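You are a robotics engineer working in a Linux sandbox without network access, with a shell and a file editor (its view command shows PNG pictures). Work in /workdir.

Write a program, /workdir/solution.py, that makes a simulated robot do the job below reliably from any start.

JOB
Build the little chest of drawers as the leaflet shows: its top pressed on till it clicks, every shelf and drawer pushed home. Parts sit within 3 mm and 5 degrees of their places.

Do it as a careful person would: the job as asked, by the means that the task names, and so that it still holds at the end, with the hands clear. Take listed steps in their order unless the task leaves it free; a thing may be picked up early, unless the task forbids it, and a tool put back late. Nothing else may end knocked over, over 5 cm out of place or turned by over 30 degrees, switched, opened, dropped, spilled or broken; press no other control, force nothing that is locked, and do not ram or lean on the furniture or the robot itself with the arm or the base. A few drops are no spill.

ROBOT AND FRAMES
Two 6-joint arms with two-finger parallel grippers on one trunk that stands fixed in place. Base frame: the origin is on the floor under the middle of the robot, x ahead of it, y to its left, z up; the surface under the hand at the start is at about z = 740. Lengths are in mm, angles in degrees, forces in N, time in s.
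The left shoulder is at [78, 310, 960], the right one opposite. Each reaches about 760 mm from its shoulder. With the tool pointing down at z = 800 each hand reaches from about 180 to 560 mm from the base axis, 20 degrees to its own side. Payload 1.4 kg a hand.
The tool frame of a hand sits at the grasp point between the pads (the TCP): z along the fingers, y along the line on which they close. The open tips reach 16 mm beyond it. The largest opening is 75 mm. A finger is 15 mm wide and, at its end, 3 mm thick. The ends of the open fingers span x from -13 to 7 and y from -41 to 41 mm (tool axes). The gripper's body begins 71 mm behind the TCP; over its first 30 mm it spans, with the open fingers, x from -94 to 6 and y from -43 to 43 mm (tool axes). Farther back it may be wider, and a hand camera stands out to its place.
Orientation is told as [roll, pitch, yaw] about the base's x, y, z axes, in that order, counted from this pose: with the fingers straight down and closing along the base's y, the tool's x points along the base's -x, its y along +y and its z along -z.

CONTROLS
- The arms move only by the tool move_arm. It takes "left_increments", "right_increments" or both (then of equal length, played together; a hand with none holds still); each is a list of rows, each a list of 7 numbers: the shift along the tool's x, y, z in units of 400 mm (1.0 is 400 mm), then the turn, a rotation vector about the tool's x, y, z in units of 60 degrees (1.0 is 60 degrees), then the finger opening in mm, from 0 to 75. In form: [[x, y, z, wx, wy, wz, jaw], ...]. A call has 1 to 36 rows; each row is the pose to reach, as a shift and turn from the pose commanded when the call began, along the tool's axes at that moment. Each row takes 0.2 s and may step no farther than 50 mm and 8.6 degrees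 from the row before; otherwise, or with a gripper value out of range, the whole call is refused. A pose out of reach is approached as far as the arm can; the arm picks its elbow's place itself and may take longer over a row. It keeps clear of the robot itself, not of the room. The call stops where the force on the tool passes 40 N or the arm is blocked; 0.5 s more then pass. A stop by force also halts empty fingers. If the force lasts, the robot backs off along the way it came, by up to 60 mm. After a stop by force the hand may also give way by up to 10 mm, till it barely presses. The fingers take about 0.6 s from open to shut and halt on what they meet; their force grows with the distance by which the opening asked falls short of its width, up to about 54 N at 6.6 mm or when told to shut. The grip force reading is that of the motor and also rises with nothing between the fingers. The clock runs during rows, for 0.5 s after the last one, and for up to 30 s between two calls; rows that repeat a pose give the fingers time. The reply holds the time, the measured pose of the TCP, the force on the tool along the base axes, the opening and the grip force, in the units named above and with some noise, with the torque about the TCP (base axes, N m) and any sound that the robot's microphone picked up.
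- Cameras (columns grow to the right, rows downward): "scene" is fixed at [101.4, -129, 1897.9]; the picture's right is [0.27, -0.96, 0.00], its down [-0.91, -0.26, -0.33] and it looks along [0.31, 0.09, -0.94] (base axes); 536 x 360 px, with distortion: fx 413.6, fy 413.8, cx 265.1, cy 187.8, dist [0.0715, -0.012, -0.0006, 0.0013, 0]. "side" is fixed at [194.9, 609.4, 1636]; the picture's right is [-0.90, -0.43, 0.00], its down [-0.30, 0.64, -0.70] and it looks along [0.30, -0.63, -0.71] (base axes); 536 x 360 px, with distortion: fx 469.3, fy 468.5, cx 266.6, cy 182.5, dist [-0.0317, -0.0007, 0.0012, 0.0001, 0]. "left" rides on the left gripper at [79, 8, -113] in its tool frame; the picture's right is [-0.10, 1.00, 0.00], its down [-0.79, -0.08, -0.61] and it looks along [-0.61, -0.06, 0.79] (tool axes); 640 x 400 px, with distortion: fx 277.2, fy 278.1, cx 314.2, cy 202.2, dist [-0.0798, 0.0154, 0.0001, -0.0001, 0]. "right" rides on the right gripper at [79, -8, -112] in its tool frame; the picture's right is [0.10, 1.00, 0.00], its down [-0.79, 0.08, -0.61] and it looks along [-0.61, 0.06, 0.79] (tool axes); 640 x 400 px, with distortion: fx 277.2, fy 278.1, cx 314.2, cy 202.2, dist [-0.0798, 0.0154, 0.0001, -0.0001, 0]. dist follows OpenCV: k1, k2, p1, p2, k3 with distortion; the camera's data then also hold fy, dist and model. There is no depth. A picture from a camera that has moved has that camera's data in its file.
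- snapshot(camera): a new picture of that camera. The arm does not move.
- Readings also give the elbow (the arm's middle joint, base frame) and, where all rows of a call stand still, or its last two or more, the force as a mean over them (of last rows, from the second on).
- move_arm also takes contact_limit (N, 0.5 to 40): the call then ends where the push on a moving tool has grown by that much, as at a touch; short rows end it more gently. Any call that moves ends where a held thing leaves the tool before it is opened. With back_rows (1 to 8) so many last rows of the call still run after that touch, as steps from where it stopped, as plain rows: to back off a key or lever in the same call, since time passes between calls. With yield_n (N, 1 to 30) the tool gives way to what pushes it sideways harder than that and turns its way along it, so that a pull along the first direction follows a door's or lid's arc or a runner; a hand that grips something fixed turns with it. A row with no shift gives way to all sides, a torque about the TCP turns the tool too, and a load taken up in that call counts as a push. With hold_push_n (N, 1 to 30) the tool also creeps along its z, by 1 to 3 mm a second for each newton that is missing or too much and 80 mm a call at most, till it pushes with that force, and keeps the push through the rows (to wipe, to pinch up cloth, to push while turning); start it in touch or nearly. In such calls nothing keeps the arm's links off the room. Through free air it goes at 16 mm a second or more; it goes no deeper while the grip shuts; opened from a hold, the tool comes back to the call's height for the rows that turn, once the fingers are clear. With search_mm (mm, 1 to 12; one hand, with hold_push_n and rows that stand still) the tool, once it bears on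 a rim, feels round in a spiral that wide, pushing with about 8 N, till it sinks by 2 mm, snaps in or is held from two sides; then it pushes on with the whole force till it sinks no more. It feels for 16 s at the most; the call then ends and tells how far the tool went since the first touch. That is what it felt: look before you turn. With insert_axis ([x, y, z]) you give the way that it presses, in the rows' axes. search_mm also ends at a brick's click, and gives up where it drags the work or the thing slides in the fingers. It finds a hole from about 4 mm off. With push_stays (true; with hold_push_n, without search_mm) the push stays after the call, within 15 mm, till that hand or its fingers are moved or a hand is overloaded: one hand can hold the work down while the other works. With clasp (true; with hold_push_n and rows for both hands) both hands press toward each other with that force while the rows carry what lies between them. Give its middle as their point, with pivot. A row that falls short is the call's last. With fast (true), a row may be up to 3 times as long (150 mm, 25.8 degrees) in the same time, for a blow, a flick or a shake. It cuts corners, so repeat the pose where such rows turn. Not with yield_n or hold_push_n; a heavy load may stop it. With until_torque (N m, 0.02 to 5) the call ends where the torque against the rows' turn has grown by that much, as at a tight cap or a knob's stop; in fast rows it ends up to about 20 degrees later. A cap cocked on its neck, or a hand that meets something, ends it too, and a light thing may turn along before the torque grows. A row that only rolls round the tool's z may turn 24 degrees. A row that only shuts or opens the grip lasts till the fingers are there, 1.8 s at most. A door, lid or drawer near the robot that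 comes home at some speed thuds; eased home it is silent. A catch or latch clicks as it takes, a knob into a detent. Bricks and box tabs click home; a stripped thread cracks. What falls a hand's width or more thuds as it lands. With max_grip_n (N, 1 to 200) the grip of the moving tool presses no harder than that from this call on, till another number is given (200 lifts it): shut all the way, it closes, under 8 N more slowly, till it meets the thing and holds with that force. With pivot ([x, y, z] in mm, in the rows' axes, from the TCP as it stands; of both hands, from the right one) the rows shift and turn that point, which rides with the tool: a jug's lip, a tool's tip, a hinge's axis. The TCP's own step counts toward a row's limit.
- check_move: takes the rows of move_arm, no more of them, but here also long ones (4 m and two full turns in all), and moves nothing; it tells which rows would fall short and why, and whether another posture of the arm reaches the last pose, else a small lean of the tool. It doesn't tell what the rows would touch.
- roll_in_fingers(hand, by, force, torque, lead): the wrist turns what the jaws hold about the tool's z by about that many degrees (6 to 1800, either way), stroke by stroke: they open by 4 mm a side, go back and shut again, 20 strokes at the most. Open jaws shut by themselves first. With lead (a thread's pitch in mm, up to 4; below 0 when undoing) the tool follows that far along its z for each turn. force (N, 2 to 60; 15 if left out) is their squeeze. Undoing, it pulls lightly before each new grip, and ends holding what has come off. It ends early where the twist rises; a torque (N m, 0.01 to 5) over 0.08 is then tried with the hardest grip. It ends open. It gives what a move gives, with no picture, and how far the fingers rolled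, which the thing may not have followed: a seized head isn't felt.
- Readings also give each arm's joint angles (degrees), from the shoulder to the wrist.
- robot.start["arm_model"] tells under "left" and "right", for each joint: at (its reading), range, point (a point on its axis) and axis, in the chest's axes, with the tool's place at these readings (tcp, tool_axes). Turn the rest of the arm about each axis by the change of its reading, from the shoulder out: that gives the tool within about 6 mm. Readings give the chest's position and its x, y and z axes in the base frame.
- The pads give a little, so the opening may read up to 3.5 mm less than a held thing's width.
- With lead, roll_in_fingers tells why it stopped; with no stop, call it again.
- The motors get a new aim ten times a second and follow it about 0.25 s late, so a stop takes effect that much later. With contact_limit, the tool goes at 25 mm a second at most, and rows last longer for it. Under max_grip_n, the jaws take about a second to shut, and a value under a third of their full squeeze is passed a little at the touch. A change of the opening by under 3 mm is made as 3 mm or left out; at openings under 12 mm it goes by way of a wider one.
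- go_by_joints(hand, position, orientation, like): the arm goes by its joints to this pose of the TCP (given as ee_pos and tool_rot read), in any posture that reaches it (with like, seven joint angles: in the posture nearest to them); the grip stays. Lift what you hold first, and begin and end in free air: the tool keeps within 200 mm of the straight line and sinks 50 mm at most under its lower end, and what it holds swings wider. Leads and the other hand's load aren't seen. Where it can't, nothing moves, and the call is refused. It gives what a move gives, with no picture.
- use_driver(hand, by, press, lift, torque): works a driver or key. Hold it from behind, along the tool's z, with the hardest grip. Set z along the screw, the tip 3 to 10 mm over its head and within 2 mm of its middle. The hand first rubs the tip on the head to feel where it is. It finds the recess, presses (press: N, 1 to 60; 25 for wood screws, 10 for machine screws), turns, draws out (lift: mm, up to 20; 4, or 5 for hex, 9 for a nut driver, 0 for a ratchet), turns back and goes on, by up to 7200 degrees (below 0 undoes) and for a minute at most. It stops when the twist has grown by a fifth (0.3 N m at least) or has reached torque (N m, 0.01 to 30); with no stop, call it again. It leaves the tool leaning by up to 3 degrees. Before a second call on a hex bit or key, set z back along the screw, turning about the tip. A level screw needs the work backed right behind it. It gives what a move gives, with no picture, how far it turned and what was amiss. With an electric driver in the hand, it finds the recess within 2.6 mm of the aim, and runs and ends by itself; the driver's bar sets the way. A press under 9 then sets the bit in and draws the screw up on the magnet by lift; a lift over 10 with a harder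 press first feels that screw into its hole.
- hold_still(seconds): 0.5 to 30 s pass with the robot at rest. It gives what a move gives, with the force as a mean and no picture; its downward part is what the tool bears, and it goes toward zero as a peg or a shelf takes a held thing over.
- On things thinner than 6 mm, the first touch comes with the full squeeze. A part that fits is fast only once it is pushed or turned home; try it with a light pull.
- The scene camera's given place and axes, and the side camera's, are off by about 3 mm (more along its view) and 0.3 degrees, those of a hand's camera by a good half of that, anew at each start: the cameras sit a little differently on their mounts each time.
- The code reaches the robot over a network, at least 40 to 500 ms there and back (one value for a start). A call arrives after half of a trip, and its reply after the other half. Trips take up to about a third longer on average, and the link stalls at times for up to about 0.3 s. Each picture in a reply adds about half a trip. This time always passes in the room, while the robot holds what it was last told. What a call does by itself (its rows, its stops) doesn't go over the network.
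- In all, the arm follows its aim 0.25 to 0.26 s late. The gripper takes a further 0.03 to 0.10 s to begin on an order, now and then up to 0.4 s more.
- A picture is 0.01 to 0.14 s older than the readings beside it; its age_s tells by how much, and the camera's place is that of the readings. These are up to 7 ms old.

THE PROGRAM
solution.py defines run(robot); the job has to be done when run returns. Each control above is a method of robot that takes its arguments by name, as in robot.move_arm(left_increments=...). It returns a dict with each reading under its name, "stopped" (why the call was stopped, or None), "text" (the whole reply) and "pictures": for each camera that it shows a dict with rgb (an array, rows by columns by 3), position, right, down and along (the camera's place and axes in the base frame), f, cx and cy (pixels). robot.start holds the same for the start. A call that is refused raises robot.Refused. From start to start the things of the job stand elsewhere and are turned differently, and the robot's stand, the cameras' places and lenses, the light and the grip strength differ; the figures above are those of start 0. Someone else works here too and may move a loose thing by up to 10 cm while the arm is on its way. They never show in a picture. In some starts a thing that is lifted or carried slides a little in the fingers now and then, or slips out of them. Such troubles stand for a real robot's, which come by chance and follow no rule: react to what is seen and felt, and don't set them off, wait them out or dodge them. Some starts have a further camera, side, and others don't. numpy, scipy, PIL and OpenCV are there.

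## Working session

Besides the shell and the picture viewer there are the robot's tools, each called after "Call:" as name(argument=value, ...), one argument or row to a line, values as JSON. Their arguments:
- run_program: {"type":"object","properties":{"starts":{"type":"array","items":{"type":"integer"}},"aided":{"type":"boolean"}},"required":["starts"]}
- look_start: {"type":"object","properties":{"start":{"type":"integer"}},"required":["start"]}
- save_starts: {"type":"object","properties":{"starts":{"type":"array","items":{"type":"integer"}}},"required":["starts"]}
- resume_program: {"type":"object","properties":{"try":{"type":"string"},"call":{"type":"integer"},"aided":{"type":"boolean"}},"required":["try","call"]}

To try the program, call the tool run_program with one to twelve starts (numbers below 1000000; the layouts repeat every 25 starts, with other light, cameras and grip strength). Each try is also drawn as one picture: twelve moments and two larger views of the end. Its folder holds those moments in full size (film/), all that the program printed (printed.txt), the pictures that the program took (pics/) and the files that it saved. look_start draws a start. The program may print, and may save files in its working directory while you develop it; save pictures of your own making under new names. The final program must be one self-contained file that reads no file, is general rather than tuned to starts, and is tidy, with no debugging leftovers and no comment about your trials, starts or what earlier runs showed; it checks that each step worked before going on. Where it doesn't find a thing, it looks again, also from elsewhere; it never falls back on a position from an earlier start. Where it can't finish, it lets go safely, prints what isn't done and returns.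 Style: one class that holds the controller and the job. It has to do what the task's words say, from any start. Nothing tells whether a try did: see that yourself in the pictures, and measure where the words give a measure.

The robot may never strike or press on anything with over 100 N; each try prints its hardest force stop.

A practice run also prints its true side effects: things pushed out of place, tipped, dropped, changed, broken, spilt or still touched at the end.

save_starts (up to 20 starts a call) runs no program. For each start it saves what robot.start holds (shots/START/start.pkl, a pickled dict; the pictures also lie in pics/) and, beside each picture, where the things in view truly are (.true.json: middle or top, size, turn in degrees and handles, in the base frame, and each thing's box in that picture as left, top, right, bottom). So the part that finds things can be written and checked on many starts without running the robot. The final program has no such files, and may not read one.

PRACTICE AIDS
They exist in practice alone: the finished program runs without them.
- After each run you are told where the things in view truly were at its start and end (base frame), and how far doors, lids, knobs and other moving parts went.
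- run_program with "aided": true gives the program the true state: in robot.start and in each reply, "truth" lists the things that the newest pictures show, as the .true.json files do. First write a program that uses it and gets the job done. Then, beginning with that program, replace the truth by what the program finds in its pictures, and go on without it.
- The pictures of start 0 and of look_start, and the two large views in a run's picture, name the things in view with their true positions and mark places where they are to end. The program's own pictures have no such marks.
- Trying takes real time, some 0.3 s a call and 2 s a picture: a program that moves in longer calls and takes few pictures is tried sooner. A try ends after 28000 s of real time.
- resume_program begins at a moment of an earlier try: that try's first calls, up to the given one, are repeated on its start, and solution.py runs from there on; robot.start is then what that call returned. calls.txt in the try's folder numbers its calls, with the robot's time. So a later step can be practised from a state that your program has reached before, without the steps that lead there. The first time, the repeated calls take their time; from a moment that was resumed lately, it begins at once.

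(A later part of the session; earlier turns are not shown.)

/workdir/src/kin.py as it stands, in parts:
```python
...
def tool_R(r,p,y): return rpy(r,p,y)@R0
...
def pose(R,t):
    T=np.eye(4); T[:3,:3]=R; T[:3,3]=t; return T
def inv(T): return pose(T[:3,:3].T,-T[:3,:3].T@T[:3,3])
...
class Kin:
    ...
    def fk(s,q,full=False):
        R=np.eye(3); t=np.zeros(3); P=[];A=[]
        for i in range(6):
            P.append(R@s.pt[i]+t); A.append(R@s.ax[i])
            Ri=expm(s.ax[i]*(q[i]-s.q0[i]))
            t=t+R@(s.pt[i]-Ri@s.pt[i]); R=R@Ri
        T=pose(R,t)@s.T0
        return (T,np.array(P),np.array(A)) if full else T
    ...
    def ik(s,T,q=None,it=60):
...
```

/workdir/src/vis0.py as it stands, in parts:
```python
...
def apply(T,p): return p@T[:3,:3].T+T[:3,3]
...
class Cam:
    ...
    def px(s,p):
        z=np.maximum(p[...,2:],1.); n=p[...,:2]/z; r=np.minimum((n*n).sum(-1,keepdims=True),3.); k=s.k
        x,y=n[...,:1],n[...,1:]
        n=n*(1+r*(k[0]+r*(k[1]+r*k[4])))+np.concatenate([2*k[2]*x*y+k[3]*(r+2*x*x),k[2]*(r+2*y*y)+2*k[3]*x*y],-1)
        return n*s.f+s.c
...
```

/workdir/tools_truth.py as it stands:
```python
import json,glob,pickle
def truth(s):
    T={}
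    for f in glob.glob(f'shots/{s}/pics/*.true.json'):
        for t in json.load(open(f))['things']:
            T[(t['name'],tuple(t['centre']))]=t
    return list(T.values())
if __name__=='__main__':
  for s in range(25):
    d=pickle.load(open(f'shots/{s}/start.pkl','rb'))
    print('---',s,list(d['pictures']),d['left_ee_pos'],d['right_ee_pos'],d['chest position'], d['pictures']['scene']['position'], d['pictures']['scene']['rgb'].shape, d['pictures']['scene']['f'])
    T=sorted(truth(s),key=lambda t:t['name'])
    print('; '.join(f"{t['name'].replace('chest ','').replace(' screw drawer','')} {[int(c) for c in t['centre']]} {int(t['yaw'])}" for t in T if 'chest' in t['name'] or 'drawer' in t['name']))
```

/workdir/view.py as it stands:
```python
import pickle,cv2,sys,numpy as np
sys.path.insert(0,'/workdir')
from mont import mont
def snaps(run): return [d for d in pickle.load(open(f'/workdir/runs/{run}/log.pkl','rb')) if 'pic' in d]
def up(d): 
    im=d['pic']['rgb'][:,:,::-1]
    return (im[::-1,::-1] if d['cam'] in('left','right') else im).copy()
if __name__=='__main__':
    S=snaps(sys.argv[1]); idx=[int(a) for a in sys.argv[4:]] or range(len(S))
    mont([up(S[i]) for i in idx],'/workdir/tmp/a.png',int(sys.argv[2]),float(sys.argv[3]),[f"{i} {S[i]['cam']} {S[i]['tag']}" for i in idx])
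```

Call:
run_program(
  starts=[0,3],
  aided=true,
)

```text
start 0: the program ran to its end; ended at 94 s after 120 calls; force stops 0; side effects: none; picture: runs/008_start0/film.png
truly, at the start (base frame, mm): chest side middle [556.0, 228.0, 833.0], turned -90.0 degrees; chest divider middle [550.0, 184.0, 833.0], turned -90.0 degrees; chest side middle [556.0, 140.0, 833.0], turned -90.0 degrees; chest back panel middle [550.0, 267.0, 820.0], turned 0.0 degrees; chest shelf middle [375.0, 250.0, 761.0], turned -90.0 degrees; chest shelf middle [375.0, 164.0, 761.0], turned -90.0 degrees; chest shelf middle [375.0, 78.0, 761.0], turned -90.0 degrees; chest shelf middle [375.0, -8.0, 761.0], turned -90.0 degrees; blue screw drawer middle [439.0, -551.0, 768.0], turned 160.0 degrees; blue screw drawer middle [542.0, -310.0, 768.0], turned -90.0 degrees; yellow screw drawer middle [381.0, -281.0, 768.0], turned -16.0 degrees; yellow screw drawer middle [552.0, -557.0, 768.0], turned -156.0 degrees; red screw drawer middle [543.0, -395.0, 768.0], turned -90.0 degrees; red screw drawer middle [383.0, -395.0, 768.0], turned -90.0 degrees; chest top middle [545.0, 27.0, 771.0], turned 0.0 degrees; hinge box middle [360.0, -785.0, 748.0], turned -6.0 degrees
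truly, at the end (base frame, mm): chest side middle [556.0, 228.0, 833.0], turned -90.0 degrees; chest divider middle [550.0, 184.0, 833.0], turned -90.0 degrees; chest side middle [556.0, 140.0, 833.0], turned -90.0 degrees; chest back panel middle [550.0, 267.0, 820.0], turned 0.0 degrees; chest shelf middle [375.0, 250.0, 761.0], turned -90.0 degrees; chest shelf middle [375.0, 164.0, 761.0], turned -90.0 degrees; chest shelf middle [375.0, 78.0, 761.0], turned -90.0 degrees; chest shelf middle [375.0, -8.0, 761.0], turned -90.0 degrees; blue screw drawer middle [439.0, -551.0, 768.0], turned 160.0 degrees; blue screw drawer middle [542.0, -310.0, 768.0], turned -90.0 degrees; yellow screw drawer middle [381.0, -281.0, 768.0], turned -16.0 degrees; yellow screw drawer middle [552.0, -557.0, 768.0], turned -156.0 degrees; red screw drawer middle [543.0, -395.0, 768.0], turned -90.0 degrees; red screw drawer middle [383.0, -395.0, 768.0], turned -90.0 degrees; chest top middle [545.0, 27.0, 771.0], turned 0.0 degrees; chest parts board middle [465.0, -150.0, 755.0], turned -90.0 degrees
clock: 3.7
left_ee_pos: [401.6, 120.7, 984.3]
left_tool_rot: [0.7, -30.3, -40.5]
left_ft_force: [-2.9, 1.9, -0.3]
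left_ft_torque: [0.05, 0.05, -0.08]
left_finger_gap: 74.9
left_grip_force: 0.0
left_joint angles: [26.3, 7.0, 0.0, 98.5, 44.9, 83.6, -12.3]
left_elbow: [106.9, 277.1, 1222.0]
right_ee_pos: [249.2, -480.8, 998.6]
right_tool_rot: [-0.6, -0.3, -0.2]
right_ft_force: [-2.8, 3.1, -2.7]
right_ft_torque: [-0.07, -0.04, -0.04]
right_finger_gap: 74.9
right_grip_force: 0.0
right_joint angles: [-37.6, 4.6, 0.0, 95.6, 79.3, 90.3, -37.5]
right_elbow: [92.9, -325.1, 1223.0]
chest position: [0.1, -0.1, 960.1]
chest axes: [[1.0, -0.0001, 0.0], [0.0001, 1.0, 0.0], [0.0, 0.0, 1.0]]

start 3: the program ran to its end; ended at 106 s after 120 calls; force stops 0; side effects: none; picture: runs/008_start3/film.png
truly, at the start (base frame, mm): chest side middle [556.0, 278.0, 833.0], turned -90.0 degrees; chest divider middle [550.0, 234.0, 833.0], turned -90.0 degrees; chest side middle [556.0, 190.0, 833.0], turned -90.0 degrees; chest back panel middle [550.0, 317.0, 820.0], turned 0.0 degrees; chest shelf middle [375.0, 300.0, 761.0], turned -90.0 degrees; chest shelf middle [375.0, 214.0, 761.0], turned -90.0 degrees; chest shelf middle [375.0, 128.0, 761.0], turned -90.0 degrees; chest shelf middle [375.0, 42.0, 761.0], turned -90.0 degrees; blue screw drawer middle [383.0, -430.0, 768.0], turned -90.0 degrees; blue screw drawer middle [590.0, -281.0, 768.0], turned 108.0 degrees; yellow screw drawer middle [349.0, -501.0, 768.0], turned 91.0 degrees; yellow screw drawer middle [514.0, -478.0, 768.0], turned 174.0 degrees; red screw drawer middle [343.0, -217.0, 768.0], turned 179.0 degrees; red screw drawer middle [629.0, -458.0, 768.0], turned -87.0 degrees; chest top middle [545.0, 77.0, 771.0], turned 0.0 degrees; hinge box middle [360.0, -735.0, 748.0], turned -6.0 degrees
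truly, at the end (base frame, mm): chest side middle [556.0, 278.0, 833.0], turned -90.0 degrees; chest divider middle [550.0, 234.0, 833.0], turned -90.0 degrees; chest side middle [556.0, 190.0, 833.0], turned -90.0 degrees; chest back panel middle [550.0, 317.0, 820.0], turned 0.0 degrees; chest shelf middle [375.0, 300.0, 761.0], turned -90.0 degrees; chest shelf middle [375.0, 214.0, 761.0], turned -90.0 degrees; chest shelf middle [375.0, 128.0, 761.0], turned -90.0 degrees; chest shelf middle [375.0, 42.0, 761.0], turned -90.0 degrees; blue screw drawer middle [383.0, -430.0, 768.0], turned -90.0 degrees; blue screw drawer middle [590.0, -281.0, 768.0], turned 108.0 degrees; yellow screw drawer middle [349.0, -501.0, 768.0], turned 91.0 degrees; yellow screw drawer middle [514.0, -478.0, 768.0], turned 174.0 degrees; red screw drawer middle [343.0, -217.0, 768.0], turned 179.0 degrees; red screw drawer middle [629.0, -458.0, 768.0], turned -87.0 degrees; chest top middle [545.0, 77.0, 771.0], turned 0.0 degrees; chest parts board middle [465.0, -100.0, 755.0], turned -90.0 degrees
clock: 4.3
left_ee_pos: [400.3, 121.6, 984.1]
left_tool_rot: [0.6, -30.2, -40.4]
left_ft_force: [4.1, -1.1, 3.7]
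left_ft_torque: [0.1, 0.12, -0.05]
left_finger_gap: 75.2
left_grip_force: 0.0
left_joint angles: [26.2, 6.7, 0.0, 98.8, 44.9, 83.5, -12.3]
left_elbow: [106.1, 277.0, 1221.8]
right_ee_pos: [249.6, -479.9, 1000.9]
right_tool_rot: [-0.5, 0.2, -0.2]
right_ft_force: [0.8, 0.2, 1.3]
right_ft_torque: [-0.03, 0.01, -0.05]
right_finger_gap: 75.2
right_grip_force: 0.0
right_joint angles: [-37.3, 5.0, 0.0, 94.7, 80.3, 90.5, -37.1]
right_elbow: [94.2, -326.1, 1222.8]
chest position: [-0.1, -0.2, 960.2]
chest axes: [[1.0, -0.0001, 0.0], [0.0001, 1.0, 0.0], [0.0, 0.0, 1.0]]
```

```bash
cd /workdir && cat > tmp/an5.py <<'EOF'
import sys; sys.path.insert(0,'/workdir')
from geo import *
st=pickle.load(open('shots/0/start.pkl','rb')); h='left'; K=Kin(st,h)
for run in sys.argv[1:]:
  log=[d for d in pickle.load(open(f'runs/{run}/log.pkl','rb')) if 'qc' in d]; q0=log[0]['qc']; print(run)
  for s in log:
    M=pose(tool_R(*s[h+'_tool_rot']),s[h+'_ee_pos']); q,_=K.ik(M,s['qc'])
    if s['tag']=='j1' : print('j1 %.2f %.2f'%(np.degrees(s['qc']-q0)[0],np.degrees(q-q0)[0]),end='; '); continue
    print('%8s'%s['tag'],'%5.2f'%np.degrees(s['qc']-q0)[1],'|',' '.join('%5.2f'%v for v in np.degrees(q-q0)),'|',' '.join('%5.2f'%v for v in np.degrees(s['qc']-q)),'|',s['left_ft_force'])
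EOF
python3 tmp/an5.py 008_start0
```

```text
008_start0
   still  0.00 |  0.00 -0.13 -0.53  0.51  0.27 -0.15 | -0.00  0.13  0.53 -0.51 -0.27  0.15 | [1.5, -0.5, 2.4]
      up  0.12 |  0.02 -0.12 -0.55  0.51  0.28 -0.14 |  0.04  0.24  0.43 -0.39 -0.40  0.26 | [-0.6, -0.6, 1.4]
      up  0.24 |  0.09 -0.09 -0.52  0.54  0.34 -0.09 |  0.03  0.33  0.28 -0.30 -0.58  0.33 | [2.4, -0.5, 2.0]
      up  0.36 | -0.04  0.05 -0.53  0.64  0.17 -0.14 |  0.22  0.31  0.17 -0.28 -0.53  0.50 | [-4.2, 1.3, 1.2]
      up  0.48 |  0.09  0.02 -0.52  0.66  0.18  0.06 |  0.15  0.46  0.04 -0.18 -0.66  0.42 | [-1.3, 2.0, -1.1]
      up  0.60 |  0.11  0.03 -0.52  0.62 -0.12  0.26 |  0.19  0.57 -0.08 -0.02 -0.48  0.34 | [-5.6, 3.4, -0.7]
      up  0.72 |  0.19  0.03 -0.45  0.54 -0.08  0.50 |  0.17  0.69 -0.27  0.18 -0.64  0.22 | [-1.3, 0.7, 1.4]
      up  0.84 |  0.15  0.55 -0.55  0.70 -0.39  0.40 |  0.27  0.29 -0.29  0.14 -0.45  0.44 | [-3.2, 3.0, -2.2]
      up  0.96 |  0.29  0.60 -0.61  0.70 -0.38  0.43 |  0.19  0.36 -0.35  0.26 -0.58  0.53 | [-3.6, 2.5, -1.5]
      up  1.08 |  0.24  0.74 -0.55  0.68 -0.73  0.63 |  0.30  0.34 -0.53  0.40 -0.35  0.45 | [-4.0, 1.6, -2.1]
      up  1.20 |  0.40  0.78 -0.57  0.64 -0.70  0.86 |  0.20  0.42 -0.63  0.56 -0.50  0.34 | [-3.2, 1.5, -2.0]
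      up  1.32 |  0.45  1.11 -1.09  1.14 -0.72  1.05 |  0.21  0.21 -0.23  0.18 -0.60  0.27 | [-3.2, 3.2, -2.8]
      up  1.44 |  0.56  1.20 -1.24  1.20 -0.77  1.14 |  0.16  0.24 -0.20  0.24 -0.67  0.30 | [-3.5, 2.4, -2.5]
      up  1.56 |  0.56  1.05 -1.03  1.04 -1.29  1.15 |  0.22  0.51 -0.53  0.52 -0.27  0.41 | [-2.5, 0.9, -0.9]
      up  1.68 |  0.59  1.28 -1.25  1.35 -1.43  1.32 |  0.25  0.40 -0.43  0.33 -0.25  0.36 | [-4.6, 2.2, -2.9]
      up  1.80 |  0.65  1.28 -1.24  1.33 -1.35  1.46 |  0.25  0.52 -0.56  0.47 -0.45  0.34 | [-3.8, 2.5, -2.1]
      up  1.92 |  0.83  1.25 -1.18  1.29 -1.37  1.61 |  0.13  0.67 -0.74  0.63 -0.55  0.31 | [-0.5, 1.4, 0.5]
    wait  1.92 |  0.86  1.27 -1.21  1.29 -1.35  1.64 |  0.10  0.65 -0.71  0.63 -0.57  0.28 | [-2.7, 2.0, -1.8]
    wait  1.92 |  0.86  1.27 -1.21  1.29 -1.35  1.64 |  0.10  0.65 -0.71  0.63 -0.57  0.28 | [-1.6, 1.7, -0.9]
    wait  1.92 |  0.87  1.28 -1.22  1.29 -1.35  1.66 |  0.09  0.64 -0.70  0.63 -0.57  0.26 | [-1.5, 1.4, -2.1]
    wait  1.92 |  0.89  1.29 -1.25  1.32 -1.34  1.67 |  0.07  0.63 -0.67  0.60 -0.58  0.25 | [-1.8, 2.3, -1.5]
    down  1.80 |  0.88  1.31 -1.27  1.32 -1.34  1.66 |  0.02  0.49 -0.53  0.48 -0.46  0.14 | [-3.8, 2.6, -1.1]
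    down  1.68 |  0.79  1.38 -1.38  1.47 -1.37  1.57 |  0.05  0.30 -0.30  0.21 -0.31  0.11 | [-5.5, 2.9, -4.2]
    down  1.56 |  0.69  1.34 -1.31  1.33 -1.39  1.58 |  0.09  0.22 -0.25  0.23 -0.17 -0.02 | [-4.2, 1.2, -2.4]
    down  1.44 |  0.74  1.32 -1.29  1.30 -1.27  1.63 | -0.02  0.12 -0.15  0.14 -0.17 -0.19 | [-0.6, -0.1, -0.6]
    down  1.32 |  0.74  1.32 -1.31  1.33 -1.27  1.63 | -0.08 -0.00 -0.01 -0.01 -0.05 -0.31 | [0.2, 0.1, 0.4]
    down  1.20 |  0.77  1.35 -1.32  1.32 -1.19  1.22 | -0.17 -0.15  0.12 -0.12 -0.01 -0.02 | [-3.0, 1.1, -1.7]
    down  1.08 |  0.71  1.30 -1.33  1.28 -1.24  1.17 | -0.17 -0.22  0.25 -0.20  0.16 -0.09 | [3.2, -2.2, 1.6]
    down  0.96 |  0.67  1.28 -1.28  1.25 -1.21  1.22 | -0.19 -0.32  0.32 -0.29  0.25 -0.26 | [3.8, -1.2, 1.6]
    down  0.84 |  0.65  1.27 -1.27  1.25 -1.21  1.21 | -0.23 -0.43  0.43 -0.41  0.37 -0.37 | [1.8, -1.4, 0.6]
    down  0.72 |  0.52  1.22 -0.96  1.00 -1.23  1.01 | -0.16 -0.50  0.24 -0.28  0.51 -0.29 | [3.6, -2.5, 2.1]
    down  0.60 |  0.54  1.22 -0.94  0.97 -1.17  0.93 | -0.24 -0.62  0.34 -0.37  0.57 -0.33 | [2.5, -2.2, 0.9]
    down  0.48 |  0.28  1.17 -0.88  0.96 -1.19  0.71 | -0.04 -0.69  0.40 -0.48  0.71 -0.23 | [4.6, -2.6, 2.2]
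    down  0.36 |  0.46  1.08 -0.61  0.49 -0.70  0.64 | -0.28 -0.72  0.25 -0.13  0.34 -0.28 | [7.5, -3.7, 3.6]
    down  0.24 |  0.20  1.19 -0.67  0.55 -0.70  0.58 | -0.08 -0.95  0.43 -0.31  0.46 -0.34 | [4.2, -1.2, 1.4]
    down  0.12 |  0.20  1.19 -0.67  0.55 -0.70  0.58 | -0.14 -1.07  0.55 -0.43  0.58 -0.46 | [2.1, -0.9, -0.2]
    down  0.00 |  0.21  1.07 -0.57  0.40 -0.38  0.34 | -0.21 -1.07  0.57 -0.40  0.38 -0.34 | [3.5, -2.1, 1.5]
    down -0.12 |  0.20  0.90 -0.55  0.44 -0.35  0.26 | -0.26 -1.02  0.67 -0.56  0.47 -0.38 | [7.9, -3.5, 2.5]
    down -0.24 | -0.05  0.83 -0.50  0.38 -0.39  0.04 | -0.07 -1.07  0.74 -0.62  0.63 -0.28 | [3.9, -2.7, 1.5]
    down -0.36 | -0.01  0.46 -0.33  0.32 -0.17 -0.15 | -0.17 -0.82  0.69 -0.68  0.53 -0.21 | [4.3, -3.2, 1.8]
    down -0.48 | -0.06  0.45 -0.33  0.33 -0.19 -0.37 | -0.18 -0.93  0.81 -0.81  0.67 -0.11 | [3.2, -1.8, 1.2]
    down -0.60 |  0.00  0.20 -0.04  0.06  0.41 -0.29 | -0.30 -0.80  0.64 -0.66  0.19 -0.31 | [6.2, -2.6, 3.0]
    down -0.72 | -0.11  0.26 -0.06  0.03  0.35 -0.38 | -0.25 -0.98  0.78 -0.75  0.37 -0.34 | [4.2, -3.2, 2.4]
    tiny -0.75 | -0.13  0.25 -0.05  0.03  0.34 -0.40 | -0.25 -1.00  0.80 -0.78  0.41 -0.35 | [4.1, -2.4, 0.6]
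    tiny -0.78 | -0.25  0.22 -0.04  0.07  0.29 -0.50 | -0.14 -1.00  0.82 -0.85  0.49 -0.28 | [3.6, -2.9, 1.2]
    tiny -0.81 | -0.25  0.22 -0.04  0.07  0.29 -0.50 | -0.16 -1.03  0.85 -0.88  0.52 -0.31 | [2.9, -3.2, 2.0]
    tiny -0.84 | -0.26  0.21 -0.03  0.07  0.28 -0.52 | -0.16 -1.05  0.87 -0.91  0.56 -0.32 | [4.5, -2.4, 1.0]
    tiny -0.87 | -0.24  0.09  0.00  0.03  0.36 -0.48 | -0.19 -0.96  0.87 -0.90  0.51 -0.39 | [4.0, -3.3, 2.0]
    tiny -0.90 | -0.30  0.12  0.14 -0.01  0.26 -0.55 | -0.15 -1.02  0.76 -0.89  0.64 -0.35 | [4.6, -3.1, 2.3]
    tiny -0.93 | -0.32  0.11  0.15 -0.01  0.25 -0.56 | -0.15 -1.04  0.78 -0.92  0.68 -0.37 | [4.1, -3.2, 1.5]
    tiny -0.96 | -0.27 -0.28  0.49 -0.50  0.36 -0.63 | -0.21 -0.68  0.47 -0.46  0.60 -0.33 | [4.0, -2.5, 2.0]
jump+1.9  0.94 |  0.03  0.13 -0.12  0.63 -0.62  0.38 |  0.44  0.81 -0.82  0.31 -0.32  0.56 | [-7.9, 4.0, -6.0]
    wait  0.94 |  0.04  0.26 -0.33  0.71 -0.62  0.39 |  0.43  0.68 -0.61  0.23 -0.32  0.55 | [-3.4, 2.4, -1.8]
jump-1.9 -0.96 | -0.18 -0.22  0.40 -0.23  0.67 -0.59 | -0.30 -0.74  0.56 -0.73  0.29 -0.37 | [4.5, -2.6, 1.8]
    wait -0.96 | -0.22 -0.21  0.41 -0.22  0.55 -0.62 | -0.26 -0.75  0.55 -0.74  0.41 -0.34 | [4.3, -2.8, 1.6]
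jump+2.2  1.24 |  0.31  0.90 -0.99  1.29 -0.94  1.00 |  0.31  0.34 -0.25 -0.05 -0.30  0.24 | [-8.4, 3.1, -4.3]
    wait  1.24 |  0.47  0.90 -0.96  1.26 -0.91  1.06 |  0.15  0.34 -0.28 -0.02 -0.33  0.18 | [-4.0, 2.9, -2.3]
jump-2.2 -0.96 | -0.18 -0.25  0.22 -0.09  0.55 -0.75 | -0.30 -0.71  0.74 -0.87  0.41 -0.21 | [6.8, -4.1, 2.1]
    wait -0.96 | -0.22 -0.16  0.12  0.03  0.50 -0.71 | -0.26 -0.80  0.84 -0.99  0.46 -0.25 | [4.6, -2.3, 1.7]
jump+2.6  1.64 |  0.42  0.82 -1.09  1.72 -1.19  1.16 |  0.40  0.82 -0.55 -0.08 -0.45  0.48 | [-5.0, 4.7, -2.5]
    wait  1.64 |  0.42  0.72 -0.97  1.58 -1.11  1.17 |  0.40  0.92 -0.67  0.06 -0.53  0.47 | [-2.9, 2.9, -2.2]
jump-2.6 -0.96 | -0.14 -0.02  0.00  0.11  0.51 -0.57 | -0.34 -0.94  0.96 -1.07  0.45 -0.39 | [-0.3, -1.4, -0.6]
    wait -0.96 | -0.14 -0.04  0.03  0.11  0.51 -0.56 | -0.34 -0.92  0.93 -1.07  0.45 -0.40 | [3.9, -2.6, 0.9]
jump+3.5  2.54 |  0.83  1.63 -1.97  2.51 -2.00  1.97 |  0.44  0.91 -0.57  0.03 -0.54  0.57 | [-5.6, 3.2, -2.7]
    wait  2.54 |  0.86  1.63 -1.92  2.46 -1.98  2.00 |  0.41  0.91 -0.62  0.08 -0.56  0.54 | [-3.4, 2.6, -2.0]
jump-3.5 -0.96 | -0.53  0.22 -0.44  0.37  0.22 -1.09 |  0.05 -1.18  1.40 -1.33  0.74  0.13 | [5.5, -3.7, 2.7]
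    wait -0.96 | -0.64  0.22 -0.44  0.40  0.12 -1.09 |  0.16 -1.18  1.40 -1.36  0.84  0.13 | [3.4, -2.5, 0.4]
j1 -0.36 -0.54; j1 -0.24 -0.51; j1 -0.12 -0.42; j1 0.00 -0.31; j1 0.12 -0.31; j1 0.24 -0.03; j1 0.36 0.13; j1 0.48 0.26; j1 0.60 0.32; j1 0.72 0.35; j1 0.84 0.52; j1 0.96 0.69; j1 0.84 0.69; j1 0.72 0.69; j1 0.60 0.63; j1 0.48 0.63; j1 0.36 0.52; j1 0.24 0.49; j1 0.12 0.40; j1 0.00 0.34; j1 -0.12 0.06; j1 -0.24 0.05; j1 -0.36 -0.04; j1 -0.48 -0.18; 
```

```bash
cd /workdir && cat > tmp/an5.py <<'EOF'
import sys; sys.path.insert(0,'/workdir')
from geo import *
st=pickle.load(open('shots/0/start.pkl','rb')); h='left'; K=Kin(st,h)
for run in sys.argv[1:]:
  log=[d for d in pickle.load(open(f'runs/{run}/log.pkl','rb')) if 'qc' in d]; q0=log[0]['qc']; print(run); T0=K.fk(q0)
  for s in log[:56]:
    q=np.array(s[h+'_joint angles'])[[0,1,3,4,5,6]]; Tq=K.fk(np.radians(q))
    print('%8s'%s['tag'],'%5.2f'%np.degrees(s['qc']-q0)[1],'|',' '.join('%4.1f'%v for v in q-np.degrees(q0)),'|',' '.join('%5.1f'%v for v in s[h+'_ee_pos']-T0[:3,3]),'|',' '.join('%5.1f'%v for v in K.fk(s['qc'])[:3,3]-T0[:3,3]),'|',s[h+'_tool_rot'])
EOF
python3 tmp/an5.py 008_start0
```

```text
008_start0
   still  0.00 |  0.0 -0.2 -0.5  0.5  0.3 -0.1 |   0.6   0.7   3.2 |   0.0   0.0   0.0 | [0.4, -30.1, -40.2]
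      up  0.12 |  0.0 -0.2 -0.6  0.5  0.3 -0.2 |   0.6   0.6   3.2 |  -0.4  -0.8  -0.2 | [0.4, -30.1, -40.2]
      up  0.24 |  0.1 -0.2 -0.5  0.4  0.3 -0.1 |   0.2   0.4   2.8 |  -0.7  -1.5  -0.4 | [0.4, -30.0, -40.2]
      up  0.36 |  0.0  0.0 -0.5  0.5  0.2 -0.1 |   0.1   0.9   1.8 |  -1.1  -2.3  -0.6 | [0.2, -29.8, -40.1]
      up  0.48 |  0.1  0.0 -0.5  0.5  0.2  0.1 |  -0.5   0.1   1.9 |  -1.4  -3.0  -0.9 | [0.1, -29.8, -40.0]
      up  0.60 |  0.1  0.0 -0.5  0.6 -0.2  0.2 |  -0.9  -1.0   2.0 |  -1.8  -3.8  -1.1 | [-0.3, -29.9, -39.8]
      up  0.72 |  0.2  0.0 -0.5  0.5 -0.1  0.4 |  -1.2  -1.5   1.7 |  -2.2  -4.6  -1.3 | [-0.4, -29.9, -39.6]
      up  0.84 |  0.2  0.5 -0.6  0.6 -0.4  0.4 |  -1.5  -2.0  -1.2 |  -2.5  -5.3  -1.5 | [-0.8, -29.4, -39.6]
      up  0.96 |  0.3  0.5 -0.5  0.6 -0.4  0.4 |  -1.7  -2.9  -1.2 |  -2.9  -6.1  -1.7 | [-0.8, -29.4, -39.7]
      up  1.08 |  0.3  0.7 -0.6  0.6 -0.7  0.6 |  -2.2  -3.6  -2.3 |  -3.3  -6.8  -1.9 | [-1.3, -29.3, -39.4]
      up  1.20 |  0.4  0.7 -0.6  0.6 -0.7  0.8 |  -2.6  -4.7  -2.4 |  -3.6  -7.6  -2.1 | [-1.4, -29.3, -39.3]
      up  1.32 |  0.5  1.1 -1.1  1.1 -0.7  1.1 |  -2.6  -5.3  -2.2 |  -4.0  -8.3  -2.3 | [-1.6, -29.0, -39.1]
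      up  1.44 |  0.6  1.1 -1.2  1.1 -0.7  1.2 |  -2.7  -6.3  -2.0 |  -4.4  -9.1  -2.5 | [-1.7, -29.0, -39.1]
      up  1.56 |  0.5  1.1 -1.2  1.1 -1.3  1.1 |  -3.7  -7.5  -1.9 |  -4.7  -9.8  -2.7 | [-2.2, -29.2, -39.1]
      up  1.68 |  0.6  1.3 -1.3  1.3 -1.4  1.4 |  -4.3  -8.0  -2.5 |  -5.1 -10.6  -2.9 | [-2.5, -28.9, -38.9]
      up  1.80 |  0.7  1.3 -1.3  1.3 -1.3  1.5 |  -4.4  -8.3  -2.5 |  -5.5 -11.3  -3.1 | [-2.5, -28.9, -38.8]
      up  1.92 |  0.9  1.3 -1.3  1.3 -1.3  1.6 |  -5.2  -9.4  -2.6 |  -5.9 -12.1  -3.3 | [-2.6, -28.9, -38.8]
    wait  1.92 |  0.9  1.3 -1.3  1.3 -1.3  1.6 |  -5.2  -9.6  -2.6 |  -5.9 -12.1  -3.3 | [-2.6, -28.9, -38.8]
    wait  1.92 |  0.9  1.3 -1.3  1.3 -1.3  1.6 |  -5.2  -9.6  -2.6 |  -5.9 -12.1  -3.3 | [-2.6, -28.9, -38.8]
    wait  1.92 |  0.9  1.3 -1.4  1.3 -1.3  1.6 |  -5.2  -9.7  -2.6 |  -5.9 -12.1  -3.3 | [-2.6, -28.9, -38.8]
    wait  1.92 |  0.9  1.3 -1.4  1.3 -1.3  1.6 |  -5.2  -9.8  -2.5 |  -5.9 -12.1  -3.3 | [-2.6, -28.9, -38.8]
    down  1.80 |  0.9  1.4 -1.4  1.3 -1.3  1.6 |  -5.1  -9.8  -2.5 |  -5.5 -11.3  -3.1 | [-2.6, -28.9, -38.8]
    down  1.68 |  0.8  1.4 -1.4  1.4 -1.4  1.6 |  -4.9  -9.2  -2.5 |  -5.1 -10.6  -2.9 | [-2.6, -28.8, -38.8]
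    down  1.56 |  0.7  1.4 -1.4  1.4 -1.4  1.6 |  -4.4  -8.8  -2.5 |  -4.7  -9.8  -2.7 | [-2.6, -28.9, -38.7]
    down  1.44 |  0.7  1.4 -1.4  1.3 -1.3  1.6 |  -4.4  -8.8  -2.5 |  -4.4  -9.1  -2.5 | [-2.5, -28.9, -38.7]
    down  1.32 |  0.7  1.3 -1.4  1.3 -1.3  1.6 |  -4.4  -8.8  -2.4 |  -4.0  -8.3  -2.3 | [-2.5, -28.9, -38.7]
    down  1.20 |  0.8  1.3 -1.4  1.3 -1.2  1.2 |  -4.1  -8.6  -2.5 |  -3.6  -7.6  -2.1 | [-2.2, -28.9, -39.2]
    down  1.08 |  0.7  1.3 -1.4  1.2 -1.2  1.2 |  -3.8  -8.4  -2.1 |  -3.3  -6.8  -1.9 | [-2.2, -29.0, -39.2]
    down  0.96 |  0.6  1.3 -1.3  1.2 -1.3  1.1 |  -3.7  -8.1  -2.2 |  -2.9  -6.1  -1.7 | [-2.2, -29.0, -39.1]
    down  0.84 |  0.6  1.3 -1.3  1.2 -1.3  1.1 |  -3.7  -8.0  -2.2 |  -2.5  -5.3  -1.5 | [-2.2, -29.0, -39.1]
    down  0.72 |  0.6  1.2 -1.0  0.9 -1.2  1.0 |  -3.5  -7.0  -3.3 |  -2.2  -4.6  -1.3 | [-2.1, -29.0, -39.2]
    down  0.60 |  0.5  1.2 -1.0  0.9 -1.2  1.0 |  -3.4  -6.9  -3.4 |  -1.8  -3.8  -1.1 | [-2.0, -29.0, -39.3]
    down  0.48 |  0.3  1.2 -1.0  0.9 -1.2  0.7 |  -2.7  -5.2  -3.5 |  -1.4  -3.0  -0.9 | [-1.9, -29.0, -39.3]
    down  0.36 |  0.5  1.1 -0.7  0.5 -0.6  0.7 |  -1.9  -5.3  -3.9 |  -1.1  -2.3  -0.6 | [-1.3, -29.2, -39.6]
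    down  0.24 |  0.3  1.1 -0.6  0.5 -0.7  0.6 |  -1.0  -3.8  -4.3 |  -0.7  -1.5  -0.4 | [-1.3, -29.1, -39.4]
    down  0.12 |  0.3  1.1 -0.6  0.5 -0.6  0.6 |  -1.0  -3.8  -4.3 |  -0.4  -0.8  -0.2 | [-1.3, -29.1, -39.4]
    down  0.00 |  0.2  1.1 -0.6  0.4 -0.4  0.3 |  -0.3  -2.9  -4.0 |   0.0   0.0   0.0 | [-0.8, -29.2, -39.7]
    down -0.12 |  0.2  0.9 -0.6  0.4 -0.4  0.2 |  -0.5  -2.6  -3.1 |   0.4   0.8   0.2 | [-0.7, -29.3, -39.8]
    down -0.24 |  0.0  0.8 -0.6  0.4 -0.4  0.0 |   0.4  -1.1  -2.8 |   0.7   1.5   0.4 | [-0.6, -29.4, -39.8]
    down -0.36 |  0.0  0.5 -0.4  0.3 -0.1 -0.2 |   0.1  -0.4  -1.4 |   1.0   2.3   0.7 | [-0.2, -29.6, -40.1]
    down -0.48 |  0.0  0.5 -0.4  0.3 -0.2 -0.4 |   0.3  -0.0  -1.4 |   1.4   3.1   0.9 | [-0.1, -29.6, -40.3]
    down -0.60 |  0.0  0.2 -0.1  0.0  0.4 -0.3 |   0.7   1.2  -1.2 |   1.7   3.8   1.1 | [0.5, -29.7, -40.3]
    down -0.72 | -0.1  0.3 -0.1  0.0  0.3 -0.4 |   1.2   1.7  -1.4 |   2.1   4.6   1.3 | [0.5, -29.7, -40.3]
    tiny -0.75 | -0.1  0.3 -0.1  0.0  0.4 -0.4 |   1.2   1.8  -1.4 |   2.2   4.8   1.4 | [0.5, -29.7, -40.3]
    tiny -0.78 | -0.2  0.2 -0.1  0.0  0.3 -0.5 |   1.4   2.5  -1.3 |   2.3   5.0   1.4 | [0.5, -29.7, -40.3]
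    tiny -0.81 | -0.2  0.2 -0.1  0.0  0.3 -0.5 |   1.4   2.5  -1.3 |   2.3   5.2   1.5 | [0.5, -29.7, -40.3]
    tiny -0.84 | -0.2  0.2 -0.1  0.0  0.3 -0.5 |   1.4   2.6  -1.3 |   2.4   5.4   1.5 | [0.5, -29.7, -40.3]
    tiny -0.87 | -0.2  0.1 -0.1  0.0  0.3 -0.5 |   1.4   2.7  -0.7 |   2.5   5.6   1.6 | [0.6, -29.8, -40.3]
    tiny -0.90 | -0.2  0.1  0.1 -0.1  0.3 -0.5 |   1.1   3.0  -1.6 |   2.6   5.7   1.6 | [0.5, -29.7, -40.3]
    tiny -0.93 | -0.3  0.1  0.1 -0.1  0.3 -0.5 |   1.1   3.1  -1.6 |   2.7   5.9   1.7 | [0.5, -29.7, -40.3]
    tiny -0.96 | -0.3 -0.3  0.4 -0.5  0.4 -0.6 |   1.5   3.0  -0.4 |   2.8   6.1   1.8 | [0.8, -30.2, -40.5]
jump+1.9  0.94 |  0.1  0.1 -0.1  0.5 -0.6  0.4 |  -2.9  -1.1  -0.9 |  -2.8  -5.9  -1.7 | [-1.0, -29.5, -39.5]
    wait  0.94 |  0.1  0.2 -0.3  0.6 -0.6  0.4 |  -2.4  -1.4  -0.6 |  -2.8  -5.9  -1.7 | [-1.0, -29.5, -39.5]
jump-1.9 -0.96 | -0.2 -0.2  0.4 -0.3  0.6 -0.7 |   1.0   3.5  -0.7 |   2.8   6.1   1.8 | [1.0, -29.9, -40.5]
    wait -0.96 | -0.2 -0.2  0.4 -0.2  0.6 -0.7 |   0.9   3.5  -0.8 |   2.8   6.1   1.8 | [0.9, -29.9, -40.5]
jump+2.2  1.24 |  0.4  0.9 -1.1  1.3 -0.9  1.0 |  -3.4  -4.5  -1.6 |  -3.7  -7.8  -2.2 | [-1.8, -29.0, -39.0]
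```

```bash
cd /workdir
cat > tmp/col.py <<'EOF'
import sys; sys.path.insert(0,'/workdir')
from geo import *
from tools_truth import truth
out={}
for s in range(25):
    d=pickle.load(open(f'shots/{s}/start.pkl','rb')); T=truth(s)
    sh=[t for t in T if 'shelf' in t['name']]; bx=sh[0]['centre'][0]+90; by=min(t['centre'][1] for t in sh)-142
    for cn in d['pictures']:
        if cn not in('scene','side'): continue
        cam=Cam(d['pictures'][cn]); im=cv2.blur(cam.rgb,(3,3)).astype(float)
        def add(k,p):
            uv=cam.px(apply(inv(cam.T),np.array(p,float))).round().astype(int)
            if 0<=uv[0]<cam.w and 0<=uv[1]<cam.h: out.setdefault(k,[]).append(im[uv[1],uv[0]])
        for t in T:
            n=t['name']
            if 'drawer' in n: add(n.split()[0],t['centre'])
            if 'shelf' in n: add('wood',t['centre'])
        for u,v in((-10,200),(-10,150),(-160,300),(0,300)): add('board',[bx+u,by+v,749])
        for u,v in((0,480),(100,480),(220,-300),(220,-400)): add('table',[bx+u,by+v,740])
for k,v in out.items():
    v=np.array(v); r,g,b=v.T+4; f=lambda x:np.percentile(x,[3,15,50,85,97]).round(2)
    print(k,len(v),'lum',f(v.mean(1)).round(),'rg',f((r-g)/(r+g)),'gb',f((g-b)/(g+b)))
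print([ (t['name'],t['size']) for t in truth(0)])
EOF
python3 tmp/col.py
```

```text
wood 200 lum [169. 182. 202. 230. 239.] rg [-0.02  0.    0.02  0.03  0.05] gb [0.01 0.03 0.05 0.07 0.11]
blue 100 lum [22. 37. 53. 73. 92.] rg [-0.29 -0.24 -0.19 -0.13  0.  ] gb [-0.26 -0.23 -0.19 -0.15 -0.01]
yellow 100 lum [ 40.  64.  86. 114. 150.] rg [-0.01  0.09  0.13  0.16  0.18] gb [-0.01  0.34  0.42  0.51  0.58]
red 100 lum [28. 36. 49. 64. 78.] rg [0.35 0.39 0.45 0.51 0.58] gb [-0.    0.02  0.05  0.08  0.12]
board 200 lum [ 19.  29.  44.  96. 196.] rg [-0.    0.06  0.15  0.2   0.25] gb [0.   0.07 0.11 0.17 0.27]
table 191 lum [ 34.  77.  99. 152. 181.] rg [-0.06 -0.04 -0.02  0.02  0.3 ] gb [-0.05 -0.03 -0.01  0.03  0.3 ]
[('chest side', [12.0, 128.0, 163.0]), ('chest divider', [12.0, 116.0, 163.0]), ('chest side', [12.0, 128.0, 163.0]), ('chest back panel', [127.0, 6.0, 130.0]), ('chest shelf', [60.0, 116.0, 6.0]), ('chest shelf', [60.0, 116.0, 6.0]), ('chest shelf', [60.0, 116.0, 6.0]), ('chest shelf', [60.0, 116.0, 6.0]), ('blue screw drawer', [52.0, 130.0, 38.0]), ('blue screw drawer', [52.0, 130.0, 38.0]), ('yellow screw drawer', [52.0, 130.0, 38.0]), ('yellow screw drawer', [52.0, 130.0, 38.0]), ('red screw drawer', [52.0, 130.0, 38.0]), ('red screw drawer', [52.0, 130.0, 38.0]), ('chest top', [168.0, 140.0, 44.0]), ('hinge box', [75.0, 45.0, 16.0])]
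```

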